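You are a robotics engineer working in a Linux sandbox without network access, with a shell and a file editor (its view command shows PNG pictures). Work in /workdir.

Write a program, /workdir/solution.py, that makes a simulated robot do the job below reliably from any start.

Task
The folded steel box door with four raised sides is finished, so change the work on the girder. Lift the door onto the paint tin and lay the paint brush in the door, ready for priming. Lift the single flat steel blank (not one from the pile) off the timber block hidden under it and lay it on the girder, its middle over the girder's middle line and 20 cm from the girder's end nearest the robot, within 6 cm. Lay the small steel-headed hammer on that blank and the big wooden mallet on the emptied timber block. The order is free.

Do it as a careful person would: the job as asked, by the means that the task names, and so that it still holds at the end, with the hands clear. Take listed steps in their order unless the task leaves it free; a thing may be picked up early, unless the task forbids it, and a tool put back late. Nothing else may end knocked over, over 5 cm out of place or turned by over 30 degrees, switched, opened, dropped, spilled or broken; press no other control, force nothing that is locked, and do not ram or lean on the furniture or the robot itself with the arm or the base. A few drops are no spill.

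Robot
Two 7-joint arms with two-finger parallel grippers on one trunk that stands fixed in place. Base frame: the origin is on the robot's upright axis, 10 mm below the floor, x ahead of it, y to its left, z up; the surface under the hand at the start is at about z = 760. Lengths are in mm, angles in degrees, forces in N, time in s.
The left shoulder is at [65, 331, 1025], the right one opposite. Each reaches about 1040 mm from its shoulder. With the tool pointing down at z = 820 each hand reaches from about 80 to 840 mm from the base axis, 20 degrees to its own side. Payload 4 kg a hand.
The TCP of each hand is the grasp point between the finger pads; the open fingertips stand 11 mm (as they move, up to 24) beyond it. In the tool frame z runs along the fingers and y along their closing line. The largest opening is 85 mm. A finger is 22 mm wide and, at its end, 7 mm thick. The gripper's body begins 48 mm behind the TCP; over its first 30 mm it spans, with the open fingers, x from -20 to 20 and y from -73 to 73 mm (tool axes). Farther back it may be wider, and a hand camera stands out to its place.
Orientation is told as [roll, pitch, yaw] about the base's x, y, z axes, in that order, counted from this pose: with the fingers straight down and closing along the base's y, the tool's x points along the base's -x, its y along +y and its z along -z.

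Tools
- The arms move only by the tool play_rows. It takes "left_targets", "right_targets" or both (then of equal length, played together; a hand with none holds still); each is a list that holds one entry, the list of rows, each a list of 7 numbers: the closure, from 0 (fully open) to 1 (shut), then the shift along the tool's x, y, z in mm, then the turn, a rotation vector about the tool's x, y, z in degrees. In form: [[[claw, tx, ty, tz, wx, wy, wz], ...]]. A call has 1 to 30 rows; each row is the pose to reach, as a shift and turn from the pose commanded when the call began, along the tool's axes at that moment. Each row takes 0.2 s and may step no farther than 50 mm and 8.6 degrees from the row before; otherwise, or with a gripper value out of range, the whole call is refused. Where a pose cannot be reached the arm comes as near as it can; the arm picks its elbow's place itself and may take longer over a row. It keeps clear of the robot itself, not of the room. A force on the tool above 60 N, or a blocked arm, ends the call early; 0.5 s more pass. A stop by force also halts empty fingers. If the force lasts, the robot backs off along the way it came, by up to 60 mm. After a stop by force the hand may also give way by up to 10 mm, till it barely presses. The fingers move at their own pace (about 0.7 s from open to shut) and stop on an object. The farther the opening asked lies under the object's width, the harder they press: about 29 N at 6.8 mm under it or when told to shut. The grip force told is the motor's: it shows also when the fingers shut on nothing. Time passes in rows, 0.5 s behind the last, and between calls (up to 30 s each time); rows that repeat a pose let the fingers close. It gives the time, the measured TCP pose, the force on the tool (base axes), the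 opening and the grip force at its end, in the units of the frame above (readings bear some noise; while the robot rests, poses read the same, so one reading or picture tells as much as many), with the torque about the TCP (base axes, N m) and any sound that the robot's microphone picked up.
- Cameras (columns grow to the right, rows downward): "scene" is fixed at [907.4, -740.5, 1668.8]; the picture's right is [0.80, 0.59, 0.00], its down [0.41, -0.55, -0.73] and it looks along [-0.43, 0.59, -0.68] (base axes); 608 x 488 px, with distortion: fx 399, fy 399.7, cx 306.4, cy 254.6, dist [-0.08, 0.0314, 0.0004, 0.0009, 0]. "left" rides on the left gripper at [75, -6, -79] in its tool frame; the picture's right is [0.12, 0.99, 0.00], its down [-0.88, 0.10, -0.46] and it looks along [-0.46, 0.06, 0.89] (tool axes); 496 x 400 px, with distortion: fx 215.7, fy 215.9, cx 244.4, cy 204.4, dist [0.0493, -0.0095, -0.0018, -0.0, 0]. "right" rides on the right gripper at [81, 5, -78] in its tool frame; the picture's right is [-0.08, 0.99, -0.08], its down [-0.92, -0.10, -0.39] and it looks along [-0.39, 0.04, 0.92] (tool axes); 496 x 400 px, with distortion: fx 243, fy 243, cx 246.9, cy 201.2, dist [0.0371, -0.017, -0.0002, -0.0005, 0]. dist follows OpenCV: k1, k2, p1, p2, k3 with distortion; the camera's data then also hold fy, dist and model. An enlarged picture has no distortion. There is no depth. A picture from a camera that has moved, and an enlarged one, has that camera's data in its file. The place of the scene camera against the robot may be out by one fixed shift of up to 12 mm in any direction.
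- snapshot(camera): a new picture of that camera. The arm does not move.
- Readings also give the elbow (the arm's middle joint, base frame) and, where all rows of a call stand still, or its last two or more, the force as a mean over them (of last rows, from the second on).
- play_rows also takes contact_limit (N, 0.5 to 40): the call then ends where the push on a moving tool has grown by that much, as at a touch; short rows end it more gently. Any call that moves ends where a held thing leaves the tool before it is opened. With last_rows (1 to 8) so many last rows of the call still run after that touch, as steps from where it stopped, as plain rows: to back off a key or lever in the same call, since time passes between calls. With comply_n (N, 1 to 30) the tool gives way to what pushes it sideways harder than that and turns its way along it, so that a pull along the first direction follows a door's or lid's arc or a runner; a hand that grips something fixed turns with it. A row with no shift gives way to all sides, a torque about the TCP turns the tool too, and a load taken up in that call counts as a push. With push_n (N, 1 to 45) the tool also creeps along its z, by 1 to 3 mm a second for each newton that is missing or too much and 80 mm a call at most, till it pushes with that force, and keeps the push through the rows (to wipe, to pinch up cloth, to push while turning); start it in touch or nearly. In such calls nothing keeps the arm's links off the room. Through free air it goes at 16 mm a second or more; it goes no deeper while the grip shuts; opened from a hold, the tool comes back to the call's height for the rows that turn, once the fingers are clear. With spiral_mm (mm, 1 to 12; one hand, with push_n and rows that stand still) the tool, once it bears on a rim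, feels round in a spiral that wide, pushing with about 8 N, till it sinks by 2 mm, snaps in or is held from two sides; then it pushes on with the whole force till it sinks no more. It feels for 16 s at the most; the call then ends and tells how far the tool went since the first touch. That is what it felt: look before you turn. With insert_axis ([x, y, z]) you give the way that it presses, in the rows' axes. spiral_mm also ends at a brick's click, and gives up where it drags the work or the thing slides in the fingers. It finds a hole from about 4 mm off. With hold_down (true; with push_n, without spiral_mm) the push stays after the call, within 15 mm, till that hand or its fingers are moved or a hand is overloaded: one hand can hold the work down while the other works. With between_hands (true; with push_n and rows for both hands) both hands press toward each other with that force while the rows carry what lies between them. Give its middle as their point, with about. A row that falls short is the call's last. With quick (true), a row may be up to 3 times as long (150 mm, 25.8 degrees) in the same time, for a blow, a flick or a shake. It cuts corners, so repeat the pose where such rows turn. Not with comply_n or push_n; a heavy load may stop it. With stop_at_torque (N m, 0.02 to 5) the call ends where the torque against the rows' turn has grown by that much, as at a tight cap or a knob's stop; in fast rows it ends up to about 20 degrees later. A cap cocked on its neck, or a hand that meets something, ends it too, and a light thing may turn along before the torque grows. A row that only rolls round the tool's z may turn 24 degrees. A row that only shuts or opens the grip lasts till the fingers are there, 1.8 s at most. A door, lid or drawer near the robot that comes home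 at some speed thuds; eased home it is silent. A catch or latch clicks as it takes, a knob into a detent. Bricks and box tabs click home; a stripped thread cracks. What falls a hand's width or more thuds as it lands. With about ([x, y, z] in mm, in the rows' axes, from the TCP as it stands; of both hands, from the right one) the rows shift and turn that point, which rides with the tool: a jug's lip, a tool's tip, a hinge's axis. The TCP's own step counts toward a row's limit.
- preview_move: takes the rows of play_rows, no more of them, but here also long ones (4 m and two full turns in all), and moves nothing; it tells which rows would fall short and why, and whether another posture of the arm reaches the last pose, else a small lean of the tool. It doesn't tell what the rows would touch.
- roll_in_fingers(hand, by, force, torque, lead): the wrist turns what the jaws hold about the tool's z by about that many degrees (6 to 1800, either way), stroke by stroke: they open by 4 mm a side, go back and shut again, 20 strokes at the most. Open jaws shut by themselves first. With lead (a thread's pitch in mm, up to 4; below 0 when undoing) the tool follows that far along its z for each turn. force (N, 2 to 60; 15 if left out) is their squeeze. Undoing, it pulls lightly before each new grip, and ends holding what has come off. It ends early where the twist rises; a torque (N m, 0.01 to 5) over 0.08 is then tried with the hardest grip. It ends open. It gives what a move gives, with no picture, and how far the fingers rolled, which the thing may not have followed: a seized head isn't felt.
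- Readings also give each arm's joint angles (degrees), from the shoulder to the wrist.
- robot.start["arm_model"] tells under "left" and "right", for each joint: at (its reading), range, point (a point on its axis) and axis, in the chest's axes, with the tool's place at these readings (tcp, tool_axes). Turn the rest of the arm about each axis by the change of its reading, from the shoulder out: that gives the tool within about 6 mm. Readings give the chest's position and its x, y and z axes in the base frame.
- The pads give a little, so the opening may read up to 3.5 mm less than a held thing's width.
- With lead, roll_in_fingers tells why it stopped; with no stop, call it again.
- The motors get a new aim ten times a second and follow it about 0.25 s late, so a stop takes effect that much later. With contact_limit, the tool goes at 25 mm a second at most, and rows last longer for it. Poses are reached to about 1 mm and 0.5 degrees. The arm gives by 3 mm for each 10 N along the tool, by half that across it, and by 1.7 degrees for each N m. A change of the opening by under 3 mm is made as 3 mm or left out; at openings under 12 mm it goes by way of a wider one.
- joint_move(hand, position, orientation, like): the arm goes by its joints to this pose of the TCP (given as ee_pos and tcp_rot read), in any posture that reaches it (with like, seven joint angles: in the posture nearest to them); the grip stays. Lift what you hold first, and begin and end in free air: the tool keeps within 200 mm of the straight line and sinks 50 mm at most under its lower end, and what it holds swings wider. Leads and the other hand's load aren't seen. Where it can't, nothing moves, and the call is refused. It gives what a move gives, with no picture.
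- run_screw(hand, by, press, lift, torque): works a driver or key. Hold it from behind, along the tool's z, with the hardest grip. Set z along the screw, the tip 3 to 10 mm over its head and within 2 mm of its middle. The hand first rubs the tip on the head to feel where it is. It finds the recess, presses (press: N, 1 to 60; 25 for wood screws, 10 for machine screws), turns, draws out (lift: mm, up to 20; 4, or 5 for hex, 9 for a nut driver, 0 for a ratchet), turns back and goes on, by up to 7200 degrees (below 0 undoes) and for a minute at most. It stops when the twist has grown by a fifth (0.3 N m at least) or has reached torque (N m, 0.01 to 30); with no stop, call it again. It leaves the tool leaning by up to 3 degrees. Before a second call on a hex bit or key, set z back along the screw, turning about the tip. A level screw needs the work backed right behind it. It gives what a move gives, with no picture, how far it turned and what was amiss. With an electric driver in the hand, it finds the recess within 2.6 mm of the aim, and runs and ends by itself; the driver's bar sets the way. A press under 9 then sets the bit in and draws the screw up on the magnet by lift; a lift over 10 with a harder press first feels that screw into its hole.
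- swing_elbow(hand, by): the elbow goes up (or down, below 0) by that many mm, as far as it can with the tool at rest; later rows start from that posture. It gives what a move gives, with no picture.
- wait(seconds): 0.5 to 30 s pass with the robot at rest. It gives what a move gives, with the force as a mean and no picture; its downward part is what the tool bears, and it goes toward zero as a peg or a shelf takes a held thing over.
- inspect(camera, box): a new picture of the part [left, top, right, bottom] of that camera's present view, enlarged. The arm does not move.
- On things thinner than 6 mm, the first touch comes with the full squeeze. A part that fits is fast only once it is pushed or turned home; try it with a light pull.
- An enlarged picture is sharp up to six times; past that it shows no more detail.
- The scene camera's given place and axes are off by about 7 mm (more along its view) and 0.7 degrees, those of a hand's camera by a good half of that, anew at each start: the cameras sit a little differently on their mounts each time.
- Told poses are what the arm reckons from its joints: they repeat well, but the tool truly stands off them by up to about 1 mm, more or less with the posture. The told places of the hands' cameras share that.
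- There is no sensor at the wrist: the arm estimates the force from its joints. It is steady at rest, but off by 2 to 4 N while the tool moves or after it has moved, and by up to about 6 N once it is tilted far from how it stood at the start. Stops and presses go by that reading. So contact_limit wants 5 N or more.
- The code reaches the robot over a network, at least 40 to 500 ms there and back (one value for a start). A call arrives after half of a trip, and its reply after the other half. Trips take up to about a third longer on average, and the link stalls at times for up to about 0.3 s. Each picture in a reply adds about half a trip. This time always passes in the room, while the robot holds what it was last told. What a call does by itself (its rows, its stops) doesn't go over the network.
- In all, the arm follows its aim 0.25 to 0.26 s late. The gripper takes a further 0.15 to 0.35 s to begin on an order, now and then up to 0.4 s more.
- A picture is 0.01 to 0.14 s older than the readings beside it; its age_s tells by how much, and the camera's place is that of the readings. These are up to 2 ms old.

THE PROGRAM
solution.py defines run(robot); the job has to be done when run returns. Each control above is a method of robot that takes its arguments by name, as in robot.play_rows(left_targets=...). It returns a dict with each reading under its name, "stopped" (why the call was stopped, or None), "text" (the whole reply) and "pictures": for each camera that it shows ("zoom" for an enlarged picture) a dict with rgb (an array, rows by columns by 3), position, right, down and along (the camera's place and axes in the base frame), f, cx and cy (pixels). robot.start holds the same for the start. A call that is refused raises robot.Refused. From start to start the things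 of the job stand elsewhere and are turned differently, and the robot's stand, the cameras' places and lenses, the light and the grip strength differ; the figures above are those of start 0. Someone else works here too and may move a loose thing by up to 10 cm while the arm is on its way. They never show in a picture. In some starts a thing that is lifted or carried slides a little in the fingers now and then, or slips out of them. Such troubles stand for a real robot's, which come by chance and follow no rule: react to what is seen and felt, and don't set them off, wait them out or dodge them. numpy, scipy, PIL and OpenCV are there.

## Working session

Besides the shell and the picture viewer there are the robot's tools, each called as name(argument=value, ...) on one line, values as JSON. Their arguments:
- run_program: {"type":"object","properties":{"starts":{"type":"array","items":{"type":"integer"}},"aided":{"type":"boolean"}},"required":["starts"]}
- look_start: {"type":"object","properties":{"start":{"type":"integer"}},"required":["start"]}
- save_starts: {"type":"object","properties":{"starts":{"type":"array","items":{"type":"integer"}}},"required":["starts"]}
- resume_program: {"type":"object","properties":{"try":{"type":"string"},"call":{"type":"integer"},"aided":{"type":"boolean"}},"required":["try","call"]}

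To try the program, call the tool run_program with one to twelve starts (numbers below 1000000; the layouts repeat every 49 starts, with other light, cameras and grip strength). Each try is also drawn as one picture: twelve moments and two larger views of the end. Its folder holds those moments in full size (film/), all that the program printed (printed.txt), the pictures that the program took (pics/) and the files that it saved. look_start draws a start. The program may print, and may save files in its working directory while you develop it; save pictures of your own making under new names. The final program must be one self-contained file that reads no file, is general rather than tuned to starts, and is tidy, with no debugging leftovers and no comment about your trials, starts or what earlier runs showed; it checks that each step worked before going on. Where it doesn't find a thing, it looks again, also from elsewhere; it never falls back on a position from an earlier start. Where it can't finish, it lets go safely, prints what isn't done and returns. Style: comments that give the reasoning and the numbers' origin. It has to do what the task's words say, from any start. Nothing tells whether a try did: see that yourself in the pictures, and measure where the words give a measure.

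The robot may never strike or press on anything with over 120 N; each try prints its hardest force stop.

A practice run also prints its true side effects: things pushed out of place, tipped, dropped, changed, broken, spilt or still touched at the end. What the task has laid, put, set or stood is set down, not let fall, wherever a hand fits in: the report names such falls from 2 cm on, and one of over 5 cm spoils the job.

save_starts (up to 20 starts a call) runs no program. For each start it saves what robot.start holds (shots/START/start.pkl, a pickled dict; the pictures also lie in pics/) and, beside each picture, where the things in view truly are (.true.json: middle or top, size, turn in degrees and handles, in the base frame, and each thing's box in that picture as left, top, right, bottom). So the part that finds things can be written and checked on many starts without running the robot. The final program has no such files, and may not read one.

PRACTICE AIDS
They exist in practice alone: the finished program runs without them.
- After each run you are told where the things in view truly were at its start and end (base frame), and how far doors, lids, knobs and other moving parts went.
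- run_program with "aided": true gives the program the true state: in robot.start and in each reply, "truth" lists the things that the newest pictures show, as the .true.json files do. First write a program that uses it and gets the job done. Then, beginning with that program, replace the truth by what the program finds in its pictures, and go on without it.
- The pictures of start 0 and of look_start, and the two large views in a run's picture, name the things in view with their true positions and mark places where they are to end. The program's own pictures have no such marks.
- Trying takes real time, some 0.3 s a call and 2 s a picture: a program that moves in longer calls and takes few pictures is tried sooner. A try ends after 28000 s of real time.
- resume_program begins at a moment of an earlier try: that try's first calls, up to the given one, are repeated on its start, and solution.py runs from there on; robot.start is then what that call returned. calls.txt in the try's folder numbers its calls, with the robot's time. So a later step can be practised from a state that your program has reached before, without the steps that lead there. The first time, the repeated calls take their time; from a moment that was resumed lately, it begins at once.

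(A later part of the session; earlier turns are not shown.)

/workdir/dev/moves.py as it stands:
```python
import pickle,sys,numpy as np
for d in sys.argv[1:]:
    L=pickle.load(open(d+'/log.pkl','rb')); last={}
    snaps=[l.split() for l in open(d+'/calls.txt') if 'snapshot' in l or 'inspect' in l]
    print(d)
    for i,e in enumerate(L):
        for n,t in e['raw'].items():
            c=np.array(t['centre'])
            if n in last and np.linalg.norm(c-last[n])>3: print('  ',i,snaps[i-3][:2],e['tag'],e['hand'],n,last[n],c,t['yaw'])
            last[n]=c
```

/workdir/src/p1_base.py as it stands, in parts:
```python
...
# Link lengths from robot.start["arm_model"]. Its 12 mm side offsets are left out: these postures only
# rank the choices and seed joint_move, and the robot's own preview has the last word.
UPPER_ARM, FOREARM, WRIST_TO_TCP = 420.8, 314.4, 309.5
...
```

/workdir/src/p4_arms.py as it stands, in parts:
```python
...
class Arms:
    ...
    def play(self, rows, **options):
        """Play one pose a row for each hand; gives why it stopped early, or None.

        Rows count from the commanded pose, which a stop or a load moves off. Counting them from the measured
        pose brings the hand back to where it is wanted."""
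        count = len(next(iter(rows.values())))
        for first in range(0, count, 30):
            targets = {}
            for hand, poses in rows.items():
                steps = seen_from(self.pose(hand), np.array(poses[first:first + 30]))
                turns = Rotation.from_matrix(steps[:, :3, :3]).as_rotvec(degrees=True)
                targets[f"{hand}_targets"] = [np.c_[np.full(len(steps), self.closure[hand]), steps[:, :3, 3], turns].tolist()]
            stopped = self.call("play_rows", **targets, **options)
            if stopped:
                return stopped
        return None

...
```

run_program(starts=[24,42,37,29], aided=true)

```text
start 24: the program ran to its end; ended at 299 s after 102 calls; force stops 0; side effects: none; picture: runs/009_start24/film.png
truly, at the start (base frame, mm): folded box door middle [649.0, 157.0, 930.0], turned -88.0 degrees; paint tin middle [729.0, -433.0, 831.0], turned -139.0 degrees; paint brush middle [275.0, 116.0, 761.0], turned -118.0 degrees; sheet metal blank middle [536.0, 534.0, 930.0], turned -88.0 degrees; steel girder middle [1283.0, 182.0, 841.0], turned -88.0 degrees; ball-pein hammer middle [379.0, -438.0, 764.0], turned 101.0 degrees; wooden mallet middle [523.0, 332.0, 784.0], turned -167.0 degrees; timber block middle [536.0, 534.0, 841.0], turned -88.0 degrees; right side flange of the seventh blank middle [541.0, 373.0, 930.0], turned to 0.0 degrees (shut 0.0, open 90.0); right side hem of the seventh blank middle [542.0, 344.0, 930.0], turned to 0.0 degrees (shut 0.0, open 90.0); lock end hem of the folded box door middle [480.0, 152.0, 970.0], turned to 172.0 degrees (shut 0.0, open 90.0); lock end flange of the seventh blank middle [345.0, 528.0, 930.0], turned to 0.0 degrees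 (shut 0.0, open 90.0); lock end flange of the folded box door middle [480.0, 152.0, 953.0], turned to 90.0 degrees (shut 0.0, open 90.0); lock end hem of the seventh blank middle [315.0, 527.0, 930.0], turned to 0.0 degrees (shut 0.0, open 90.0); left side hem of the folded box door middle [644.0, 295.0, 970.0], turned to 172.0 degrees (shut 0.0, open 90.0); left side flange of the folded box door middle [644.0, 296.0, 953.0], turned to 90.0 degrees (shut 0.0, open 90.0)
truly, at the end (base frame, mm): folded box door middle [729.0, -433.0, 911.0], turned -112.0 degrees; paint tin middle [729.0, -433.0, 831.0], turned -139.0 degrees; paint brush middle [277.0, 115.0, 761.0], turned -119.0 degrees; sheet metal blank middle [708.0, 144.0, 930.0], turned -88.0 degrees; steel girder middle [1283.0, 182.0, 841.0], turned -88.0 degrees; ball-pein hammer middle [379.0, -438.0, 764.0], turned 101.0 degrees; wooden mallet middle [523.0, 332.0, 784.0], turned -167.0 degrees; timber block middle [536.0, 534.0, 841.0], turned -88.0 degrees; lock end hem of the seventh blank middle [487.0, 136.0, 930.0], turned to 0.0 degrees (shut 0.0, open 90.0); lock end flange of the seventh blank middle [516.0, 137.0, 930.0], turned to -0.0 degrees (shut 0.0, open 90.0)
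truly, parts that move: right side flange of the seventh blank turns from 0 (shut) to 90 (open) degrees: 0 at the start, 0 to 0 on the way, -0 at the end; right side hem of the seventh blank turns from 0 (shut) to 90 (open) degrees: 0 at the start, 0 to 0 on the way, -0 at the end; lock end hem of the folded box door turns from 0 (shut) to 90 (open) degrees: 172 at the start, 172 to 172 on the way, 172 at the end; lock end flange of the seventh blank turns from 0 (shut) to 90 (open) degrees: 0 at the start, 0 to 0 on the way, -0 at the end; lock end flange of the folded box door turns from 0 (shut) to 90 (open) degrees: 90 at the start, 90 to 90 on the way, 90 at the end; lock end hem of the seventh blank turns from 0 (shut) to 90 (open) degrees: 0 at the start, 0 to 0 on the way, 0 at the end; left side hem of the folded box door turns from 0 (shut) to 90 (open) degrees: 172 at the start, 172 to 172.1 on the way, 172.1 at the end; left side flange of the folded box door turns from 0 (shut) to 90 (open) degrees: 90 at the start, 89.9 to 90 on the way, 89.9 at the end
door room 42 left right
   tilt 0
door off goal [-0.  0.  0.] 0
park? mallet -2 -18 69
blank room 16 left right
   tilt 0
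blank off goal [1. 1. 0.] 0
brush room 59 right
brush SETBACK the move was stopped: stopped in row 6 (right hand): the held thing left the tool; the commanded pose is now the measured one

start 42: the program ran to its end; ended at 404 s after 156 calls; force stops 0; side effects: none; picture: runs/009_start42/film.png
truly, at the start (base frame, mm): folded box door middle [604.0, -61.0, 925.0], turned -90.0 degrees; paint tin middle [630.0, -399.0, 827.0], turned 115.0 degrees; paint brush middle [276.0, -155.0, 756.0], turned -87.0 degrees; sheet metal blank middle [506.0, 319.0, 925.0], turned -90.0 degrees; steel girder middle [1239.0, -60.0, 836.0], turned -90.0 degrees; ball-pein hammer middle [293.0, -506.0, 759.0], turned -9.0 degrees; wooden mallet middle [275.0, 228.0, 779.0], turned -90.0 degrees; timber block middle [506.0, 319.0, 836.0], turned -90.0 degrees; right side flange of the seventh blank middle [505.0, 157.0, 925.0], turned to 0.0 degrees (shut 0.0, open 90.0); right side hem of the seventh blank middle [505.0, 128.0, 925.0], turned to 0.0 degrees (shut 0.0, open 90.0); left side hem of the folded box door middle [605.0, 76.0, 966.0], turned to 172.0 degrees (shut 0.0, open 90.0); lock end hem of the folded box door middle [436.0, -61.0, 966.0], turned to 172.0 degrees (shut 0.0, open 90.0); left side flange of the folded box door middle [605.0, 77.0, 948.0], turned to 90.0 degrees (shut 0.0, open 90.0); lock end flange of the folded box door middle [435.0, -61.0, 948.0], turned to 90.0 degrees (shut 0.0, open 90.0); right side hem of the folded box door middle [604.0, -199.0, 966.0], turned to 172.0 degrees (shut 0.0, open 90.0); lock end flange of the seventh blank middle [314.0, 319.0, 925.0], turned to 0.0 degrees (shut 0.0, open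 90.0)
truly, at the end (base frame, mm): folded box door middle [661.0, -432.0, 906.0], turned -121.0 degrees; paint brush middle [662.0, -432.0, 915.0], turned -105.0 degrees; sheet metal blank middle [664.0, 98.0, 866.0], turned -81.0 degrees; steel girder middle [1239.0, -60.0, 836.0], turned -90.0 degrees; ball-pein hammer middle [524.0, 60.0, 906.0], turned -97.0 degrees; wooden mallet middle [438.0, 319.0, 948.0], turned 0.0 degrees; timber block middle [505.0, 319.0, 836.0], turned -90.0 degrees; lock end hem of the folded box door middle [517.0, -346.0, 947.0], turned to 172.0 degrees (shut 0.0, open 90.0); right side hem of the folded box door middle [590.0, -551.0, 947.0], turned to 172.0 degrees (shut 0.0, open 90.0); lock end flange of the folded box door middle [516.0, -346.0, 929.0], turned to 90.0 degrees (shut 0.0, open 90.0); right side flange of the folded box door middle [590.0, -551.0, 929.0], turned to 90.0 degrees (shut 0.0, open 90.0)
truly, parts that move: right side flange of the seventh blank turns from 0 (shut) to 90 (open) degrees: 0 at the start, 0 to 0 on the way, -0 at the end; right side hem of the seventh blank turns from 0 (shut) to 90 (open) degrees: 0 at the start, 0 to 0 on the way, -0 at the end; left side hem of the folded box door turns from 0 (shut) to 90 (open) degrees: 172 at the start, 172 to 172 on the way, 172 at the end; lock end hem of the folded box door turns from 0 (shut) to 90 (open) degrees: 172 at the start, 172 to 172 on the way, 172 at the end; left side flange of the folded box door turns from 0 (shut) to 90 (open) degrees: 90 at the start, 90 to 90 on the way, 90 at the end; lock end flange of the folded box door turns from 0 (shut) to 90 (open) degrees: 90 at the start, 90 to 90 on the way, 90 at the end; right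 side hem of the folded box door turns from 0 (shut) to 90 (open) degrees: 172 at the start, 172 to 172 on the way, 172 at the end; lock end flange of the seventh blank turns from 0 (shut) to 90 (open) degrees: 0 at the start, 0 to 0 on the way, 0 at the end
door room 54 left right
   tilt 0
door off goal [ 1.  0. -1.] 0
blank room 4 left right
   tilt 0
blank off goal [ 3. -1.  0.] 0
brush room 36 right
   tilt 0
brush off goal [-0.  1.  0.] 1
hammer room 37 right
   tilt 128
hammer off goal [  78. -121.  -31.] 83
mallet room 40 left
   tilt 9
mallet off goal [-1.  0.  0.] 0

start 37: the program ran to its end; ended at 137 s after 48 calls; force stops 0; side effects: none; picture: runs/009_start37/film.png
truly, at the start (base frame, mm): folded box door middle [652.0, 13.0, 937.0], turned -93.0 degrees; paint tin middle [518.0, -422.0, 839.0], turned -35.0 degrees; paint brush middle [443.0, -197.0, 768.0], turned 12.0 degrees; sheet metal blank middle [574.0, 399.0, 937.0], turned -93.0 degrees; steel girder middle [1286.0, -20.0, 848.0], turned -93.0 degrees; ball-pein hammer middle [270.0, -490.0, 771.0], turned 73.0 degrees; wooden mallet middle [344.0, 324.0, 792.0], turned -96.0 degrees; timber block middle [574.0, 399.0, 848.0], turned -93.0 degrees; lock end hem of the folded box door middle [484.0, 23.0, 978.0], turned to 172.0 degrees (shut 0.0, open 90.0); right side hem of the seventh blank middle [563.0, 209.0, 937.0], turned to 0.0 degrees (shut 0.0, open 90.0); lock end flange of the folded box door middle [483.0, 23.0, 960.0], turned to 90.0 degrees (shut 0.0, open 90.0); right side flange of the seventh blank middle [564.0, 238.0, 937.0], turned to 0.0 degrees (shut 0.0, open 90.0); left side hem of the folded box door middle [660.0, 151.0,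 978.0], turned to 172.0 degrees (shut 0.0, open 90.0); left side flange of the folded box door middle [660.0, 151.0, 960.0], turned to 90.0 degrees (shut 0.0, open 90.0); lock end flange of the seventh blank middle [382.0, 410.0, 937.0], turned to 0.0 degrees (shut 0.0, open 90.0); lock end hem of the seventh blank middle [353.0, 411.0, 937.0], turned to 0.0 degrees (shut 0.0, open 90.0)
truly, at the end (base frame, mm): folded box door middle [652.0, 13.0, 937.0], turned -93.0 degrees; paint tin middle [518.0, -422.0, 839.0], turned -35.0 degrees; paint brush middle [418.0, -130.0, 768.0], turned 21.0 degrees; sheet metal blank middle [574.0, 399.0, 937.0], turned -93.0 degrees; steel girder middle [1286.0, -20.0, 848.0], turned -93.0 degrees; ball-pein hammer middle [270.0, -490.0, 771.0], turned 73.0 degrees; wooden mallet middle [344.0, 324.0, 792.0], turned -96.0 degrees; lock end hem of the seventh blank middle [353.0, 411.0, 937.0], turned to 0.0 degrees (shut 0.0, open 90.0); lock end hem of the folded box door middle [484.0, 23.0, 978.0], turned to 172.0 degrees (shut 0.0, open 90.0); lock end flange of the seventh blank middle [382.0, 410.0, 937.0], turned to 0.0 degrees (shut 0.0, open 90.0); lock end flange of the folded box door middle [483.0, 23.0, 960.0], turned to 90.0 degrees (shut 0.0, open 90.0); right side hem of the folded box door middle [644.0, -124.0, 978.0], turned to 172.0 degrees (shut 0.0, open 90.0); right side flange of the folded box door middle [644.0, -125.0, 960.0], turned to 90.0 degrees (shut 0.0, open 90.0); left side flange of the seventh blank middle [583.0, 560.0, 937.0], turned to -0.0 degrees (shut 0.0, open 90.0); left side hem of the seventh blank middle [584.0, 589.0, 937.0], turned to -0.0 degrees (shut 0.0, open 90.0); right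 side flange of the seventh blank middle [564.0, 238.0, 937.0], turned to 0.0 degrees (shut 0.0, open 90.0)
truly, parts that move: lock end hem of the folded box door turns from 0 (shut) to 90 (open) degrees: 172 at the start, 172 to 172 on the way, 172 at the end; right side hem of the seventh blank turns from 0 (shut) to 90 (open) degrees: 0 at the start, 0 to 0 on the way, 0 at the end; lock end flange of the folded box door turns from 0 (shut) to 90 (open) degrees: 90 at the start, 90 to 90 on the way, 90 at the end; right side flange of the seventh blank turns from 0 (shut) to 90 (open) degrees: 0 at the start, 0 to 0 on the way, 0 at the end; left side hem of the folded box door turns from 0 (shut) to 90 (open) degrees: 172 at the start, 172 to 172 on the way, 172 at the end; left side flange of the folded box door turns from 0 (shut) to 90 (open) degrees: 90 at the start, 90 to 90 on the way, 90 at the end; lock end flange of the seventh blank turns from 0 (shut) to 90 (open) degrees: 0 at the start, 0 to 0 on the way, 0 at the end; lock end hem of the seventh blank turns from 0 (shut) to 90 (open) degrees: 0 at the start, 0 to 0 on the way, 0 at the end
brush room 57 right
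door the fingers did not shut on the brush
   tilt 0
brush room 57 right
door SETBACK the brush is no longer where it was seen

start 29: the program ran to its end; ended at 506 s after 181 calls; force stops 0; side effects: none; picture: runs/009_start29/film.png
truly, at the start (base frame, mm): folded box door middle [696.0, 137.0, 922.0], turned -92.0 degrees; paint tin middle [687.0, -252.0, 823.0], turned -84.0 degrees; paint brush middle [359.0, 177.0, 753.0], turned 175.0 degrees; sheet metal blank middle [607.0, 520.0, 922.0], turned -92.0 degrees; steel girder middle [1331.0, 122.0, 833.0], turned -92.0 degrees; ball-pein hammer middle [402.0, -312.0, 756.0], turned -171.0 degrees; wooden mallet middle [527.0, 359.0, 776.0], turned -158.0 degrees; timber block middle [607.0, 520.0, 833.0], turned -92.0 degrees; lock end hem of the folded box door middle [528.0, 142.0, 962.0], turned to 172.0 degrees (shut 0.0, open 90.0); lock end flange of the folded box door middle [527.0, 142.0, 945.0], turned to 90.0 degrees (shut 0.0, open 90.0); right side hem of the folded box door middle [692.0, -1.0, 962.0], turned to 172.0 degrees (shut 0.0, open 90.0); right side flange of the folded box door middle [692.0, -2.0, 945.0], turned to 90.0 degrees (shut 0.0, open 90.0); right side hem of the seventh blank middle [602.0, 330.0, 922.0], turned to 0.0 degrees (shut 0.0, open 90.0); right side flange of the seventh blank middle [602.0, 359.0, 922.0], turned to 0.0 degrees (shut 0.0, open 90.0); lock end hem of the seventh blank middle [386.0, 527.0, 922.0], turned to 0.0 degrees (shut 0.0, open 90.0); lock end flange of the seventh blank middle [416.0, 526.0, 922.0], turned to 0.0 degrees (shut 0.0, open 90.0)
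truly, at the end (base frame, mm): folded box door middle [688.0, -260.0, 903.0], turned -101.0 degrees; paint brush middle [688.0, -260.0, 912.0], turned -177.0 degrees; sheet metal blank middle [741.0, 122.0, 922.0], turned -99.0 degrees; steel girder middle [1331.0, 122.0, 833.0], turned -92.0 degrees; ball-pein hammer middle [754.0, 135.0, 934.0], turned 178.0 degrees; wooden mallet middle [685.0, 517.0, 943.0], turned 178.0 degrees; timber block middle [607.0, 520.0, 833.0], turned -92.0 degrees; lock end hem of the folded box door middle [523.0, -227.0, 943.0], turned to 172.0 degrees (shut 0.0, open 90.0); right side hem of the folded box door middle [661.0, -395.0, 943.0], turned to 172.0 degrees (shut 0.0, open 90.0); lock end flange of the folded box door middle [522.0, -227.0, 926.0], turned to 90.0 degrees (shut 0.0, open 90.0); right side flange of the folded box door middle [661.0, -396.0, 926.0], turned to 90.0 degrees (shut 0.0, open 90.0)
truly, parts that move: lock end hem of the folded box door turns from 0 (shut) to 90 (open) degrees: 172 at the start, 172 to 172 on the way, 172 at the end; lock end flange of the folded box door turns from 0 (shut) to 90 (open) degrees: 90 at the start, 90 to 90 on the way, 90 at the end; right side hem of the folded box door turns from 0 (shut) to 90 (open) degrees: 172 at the start, 172 to 172 on the way, 172 at the end; right side flange of the folded box door turns from 0 (shut) to 90 (open) degrees: 90 at the start, 90 to 90 on the way, 90 at the end; right side hem of the seventh blank turns from 0 (shut) to 90 (open) degrees: 0 at the start, 0 to 0 on the way, -0 at the end; right side flange of the seventh blank turns from 0 (shut) to 90 (open) degrees: 0 at the start, 0 to 0 on the way, -0 at the end; lock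 end hem of the seventh blank turns from 0 (shut) to 90 (open) degrees: 0 at the start, 0 to 0 on the way, -0 at the end; lock end flange of the seventh blank turns from 0 (shut) to 90 (open) degrees: 0 at the start, 0 to 0 on the way, 0 at the end
brush room 10 right
   tilt 0
brush off goal [0. 0. 0.] 0
park? hammer -17 86 57
hammer room 86 right
   tilt 1
hammer off goal [ 1. -0.  0.] 0
door room 54 left right
   tilt 0
door off goal [ 0. -1.  0.] 0
blank room 8 left right
   tilt 0
blank off goal [1. 3. 0.] 0
hammer room 57 left
   tilt 1
hammer off goal [-0. -0.  0.] 0
mallet room 47 left
   tilt 10
mallet off goal [-11.   0.  -0.] 0
```

```bash
cd /workdir; python dev/moves.py runs/009_start{42,37,29}; sed -n 75,130p runs/009_start42/calls.txt | tr '\n' ';' | sed 's/ s / /g;s/play_rows/R/g;s/joint_move/J/g;s/snapshot/S/g'; echo; awk '{for(i=1;i<=NF;i++) if($i ~ /^t=/){t=substr($i,3)+0; if(t>205 && t<345) print}}' runs/009_start42/dbg.txt | sed 's/T=\[[^]]*\]//' | cut -c1-170
```

```text
runs/009_start42
   17 ['36', '87.7'] held door right folded box door [604. -61. 925.] [604. -61. 971.] -90.0
   18 ['38', '91.7'] over door right folded box door [604. -61. 971.] [ 630. -416.  967.] -105.0
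   19 ['48', '116.0'] find door right folded box door [ 630. -416.  967.] [ 631. -417.  906.] -106.0
   25 ['81', '205.7'] find blank right sheet metal blank [506. 319. 925.] [609. -47. 925.] -105.0
   31 ['100', '256.6'] over brush right paint brush [ 276. -155.  756.] [ 632. -417. 1030.] -90.0
   32 ['108', '275.5'] find brush right paint brush [ 632. -417. 1030.] [ 632. -417.  915.] -90.0
   36 ['123', '325.1'] over hammer right folded box door [ 631. -417.  906.] [ 661. -432.  906.] -121.0
   36 ['123', '325.1'] over hammer right paint brush [ 632. -417.  915.] [ 662. -432.  915.] -105.0
   36 ['123', '325.1'] over hammer right sheet metal blank [609. -47. 925.] [664.  98. 866.] -80.0
   36 ['123', '325.1'] over hammer right ball-pein hammer [ 293. -506.  759.] [ 604.  -66. 1015.] 176.0
   37 ['131', '337.7'] find hammer right ball-pein hammer [ 604.  -66. 1015.] [524.  60. 906.] -97.0
   41 ['145', '379.2'] over mallet left wooden mallet [275. 228. 779.] [ 453.  320. 1091.] -1.0
   42 ['153', '397.8'] find mallet left wooden mallet [ 453.  320. 1091.] [438. 319. 948.] 0.0
runs/009_start37
   15 ['36', '105.2'] find door right paint brush [ 443. -197.  768.] [ 418. -130.  768.] 21.0
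runs/009_start29
   15 ['36', '108.4'] over brush right paint brush [359. 177. 753.] [ 697.  138. 1027.] -166.0
   16 ['44', '128.1'] find brush right paint brush [ 697.  138. 1027.] [696. 137. 931.] -167.0
   20 ['58', '170.8'] over hammer right ball-pein hammer [ 402. -312.  756.] [330.  58. 978.] -92.0
   21 ['66', '192.7'] find hammer right ball-pein hammer [330.  58. 978.] [329.  81. 756.] -92.0
   27 ['82', '230.5'] held door right folded box door [696. 137. 922.] [696. 137. 967.] -92.0
   27 ['82', '230.5'] held door right paint brush [696. 137. 931.] [696. 137. 976.] -167.0
   28 ['84', '235.2'] over door right folded box door [696. 137. 967.] [ 686. -252.  964.] -107.0
   28 ['84', '235.2'] over door right paint brush [696. 137. 976.] [ 686. -252.  973.] 178.0
   29 ['94', '260.0'] find door right folded box door [ 686. -252.  964.] [ 687. -253.  903.] -108.0
   29 ['94', '260.0'] find door right paint brush [ 686. -252.  973.] [ 687. -253.  912.] 177.0
   35 ['131', '367.2'] find blank left folded box door [ 687. -253.  903.] [ 688. -260.  903.] -101.0
   35 ['131', '367.2'] find blank left paint brush [ 687. -253.  912.] [ 688. -260.  912.] -177.0
   35 ['131', '367.2'] find blank left sheet metal blank [607. 520. 922.] [741. 122. 922.] -99.0
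   41 ['148', '420.9'] over hammer left ball-pein hammer [329.  81. 756.] [ 746.  137. 1001.] 178.0
   42 ['156', '439.1'] find hammer left ball-pein hammer [ 746.  137. 1001.] [754. 135. 934.] 178.0
   46 ['169', '478.6'] over mallet left wooden mallet [527. 359. 776.] [ 661.  517. 1088.] 178.0
   47 ['177', '491.1'] find mallet left wooden mallet [ 661.  517. 1088.] [685. 517. 943.] 178.0
75 188.6 R;76 190.8 J;77 193.6 J;78 195.1 R;79 200.3 J;80 205.7 J;81 205.7 S;82 212.1 J;83 212.1 S;84 216.0 J;85 218.6 J;86 218.7 S;87 221.2 J;88 221.3 S;89 224.9 J;90 229.3 J;91 230.9 R;92 232.4 R;93 232.4 S;94 240.8 R;95 240.9 S;96 243.7 R;97 245.5 R;98 252.0 R;99 256.6 R;100 256.6 S;101 258.8 R;102 264.4 R;103 266.1 R;104 268.8 R;105 270.2 R;106 271.7 R;107 275.4 J;108 275.5 S;109 278.4 J;110 278.5 S;111 290.6 J;112 292.2 R;113 293.1 R;114 293.2 S;115 301.5 R;116 301.5 S;117 304.3 R;118 306.3 R;119 313.6 R;120 314.9 R;121 321.5 R;122 325.1 R;123 325.1 S;124 327.1 R;125 328.6 R;126 330.9 R;127 332.4 R;128 333.6 R;129 335.5 R;130 337.6 J;
  hop t=206 r F=[2, 0, -3]  w=34.0 g=0 q=[31, 8, -1, 73, 5, 74, -13] [32, 9, 0, 73, 5, 75, -13]
  hop t=212 r F=[-1, -1, -1]  w=34.0 g=0 q=[-15, 5, 2, 104, -51, 68, 97] [-18, 6, 0, 104, -52, 68, 97]
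  hop t=216 r F=[0, 0, -2]  w=34.0 g=0 q=[-21, 1, 14, 85, 0, 92, 36] [-35, 2, 0, 86, 0, 92, 35]
  hop t=219 l F=[1, 0, 1]  w=34.0 g=0 q=[-3, 2, -6, 75, 0, 90, -2] [2, 2, 0, 75, 0, 91, -2]
  hop t=221 l F=[0, 0, 1]  w=34.0 g=0 q=[5, -31, 0, 116, 3, 59, -6] [7, -31, 0, 116, 5, 60, -8]
  hop t=225 l F=[2, -1, 0]  w=34.0 g=0 q=[-30, 2, 5, 85, 0, 92, 35] [-35, 2, 0, 86, 0, 92, 35]
  hop t=229 r F=[2, 0, -1]  w=34.0 g=0 q=[60, 13, 1, 80, 12, 104, 35] [60, 13, 0, 81, 13, 105, 35]
  hover t=231 r F=[-1, -2, 1]  w=34.0 g=0 q=[59, 16, 0, 96, 12, 86, 30] [60, 16, 0, 96, 12, 87, 31]
  in t=244 r F=[0, 0, 0]  w=70.0 g=0
  shut t=246 r F=[1, 1, 3]  w=22.9 g=34
  leg t=252 r F=[1, -2, -2]  w=22.9 g=34
  leg t=257 r F=[1, 1, -1]  w=22.9 g=34
  leg t=259 r F=[0, 2, -1]  w=22.9 g=34
  down stopped in row 25 (r [np.float64(1.2)] t=264 r F=[0, 0, 2]  w=22.9 g=34
  hop t=275 r F=[1, 0, -3]  w=70.0 g=0 q=[-15, 24, 0, 47, -7, 98, 34] [-16, 24, 0, 48, -7, 98, 34]
  hop t=278 r F=[1, 0, 0]  w=70.0 g=0 q=[-38, 0, 2, 96, -34, 67, 71] [-41, 1, 0, 97, -34, 67, 70]
  hop t=291 r F=[2, -1, -2]  w=70.0 g=0 q=[-36, -2, 0, 94, -5, 77, -151] [-36, -2, 0, 95, -5, 77, -152]
  hover t=292 r F=[0, 0, 0]  w=70.0 g=0 q=[-35, 1, 0, 111, -6, 57, -149] [-36, 1, 0, 111, -6, 58, -150]
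  in t=304 r F=[0, 0, 0]  w=70.0 g=0
  shut t=306 r F=[1, 0, 0]  w=20.9 g=34
  leg t=315 r F=[1, 0, -5]  w=20.9 g=34
  leg t=325 r F=[2, -3, -3]  w=17.3 g=33
  leg t=327 r F=[-3, -3, 5]  w=16.0 g=34
  down stopped in row 5 (ri [np.float64(37.4)] t=329 r F=[-4, -2, 1]  w=16.0 g=34
  hop t=338 r F=[-1, 0, -3]  w=70.7 g=0 q=[27, 27, 0, 38, 2, 102, -7] [28, 27, 0, 39, 2, 102, -8]
  hop t=342 r F=[0, 0, -1]  w=70.7 g=0 q=[42, -18, 0, 124, 32, 33, -43] [44, -19, 0, 124, 33, 33, -45]
```

View /workdir/runs/009_start42/film.png

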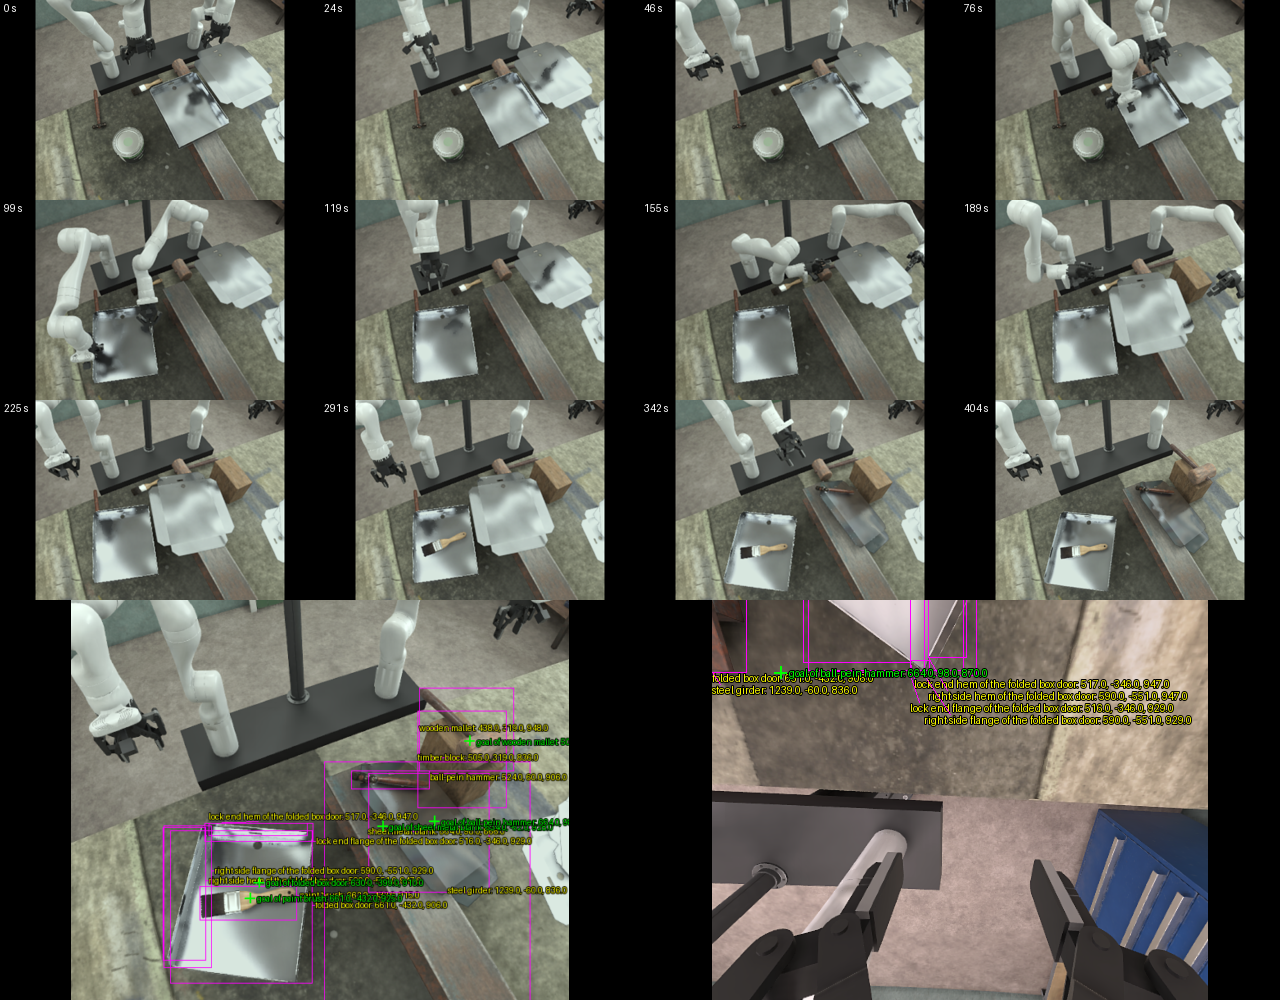

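```bash
cd /workdir && ls && ls src dev runs && wc -l src/*.py dev/*.py
```

```text
dev
mk.sh
pics
runs
shots
solution.py
src
start0
v
dev:
cam.py
dry.py
e1.py
e2.py
e3.py
ed.py
edge.py
k0.py
lib0.py
moves.py
off.py
p3_truth.py
reach1.py
sheet.py
show.py
t1.py
t2.py
t3.py
t4.py
t5.py
t6.py
t7.py
tab.py

runs:
004_start0
005_start1
005_start2
005_start3
005_start4
006_start4
007_start0
008_start1
008_start24
008_start26
008_start37
008_start42
008_start43
009_start24
009_start29
009_start37
009_start42

src:
p1_base.py
p2_plan.py
p2b_tools.py
p3a_views.py
p4_arms.py
p5_job.py
  281 src/p1_base.py
  223 src/p2_plan.py
  152 src/p2b_tools.py
   44 src/p3a_views.py
  173 src/p4_arms.py
  142 src/p5_job.py
   16 dev/cam.py
   41 dev/dry.py
   26 dev/e1.py
   21 dev/e2.py
   21 dev/e3.py
    9 dev/ed.py
   13 dev/edge.py
   24 dev/k0.py
   61 dev/lib0.py
   10 dev/moves.py
   20 dev/off.py
   63 dev/p3_truth.py
   38 dev/reach1.py
   16 dev/sheet.py
    4 dev/show.py
   11 dev/t1.py
   15 dev/t2.py
   22 dev/t3.py
   14 dev/t4.py
   19 dev/t5.py
   21 dev/t6.py
   22 dev/t7.py
   21 dev/tab.py
 1543 total
```

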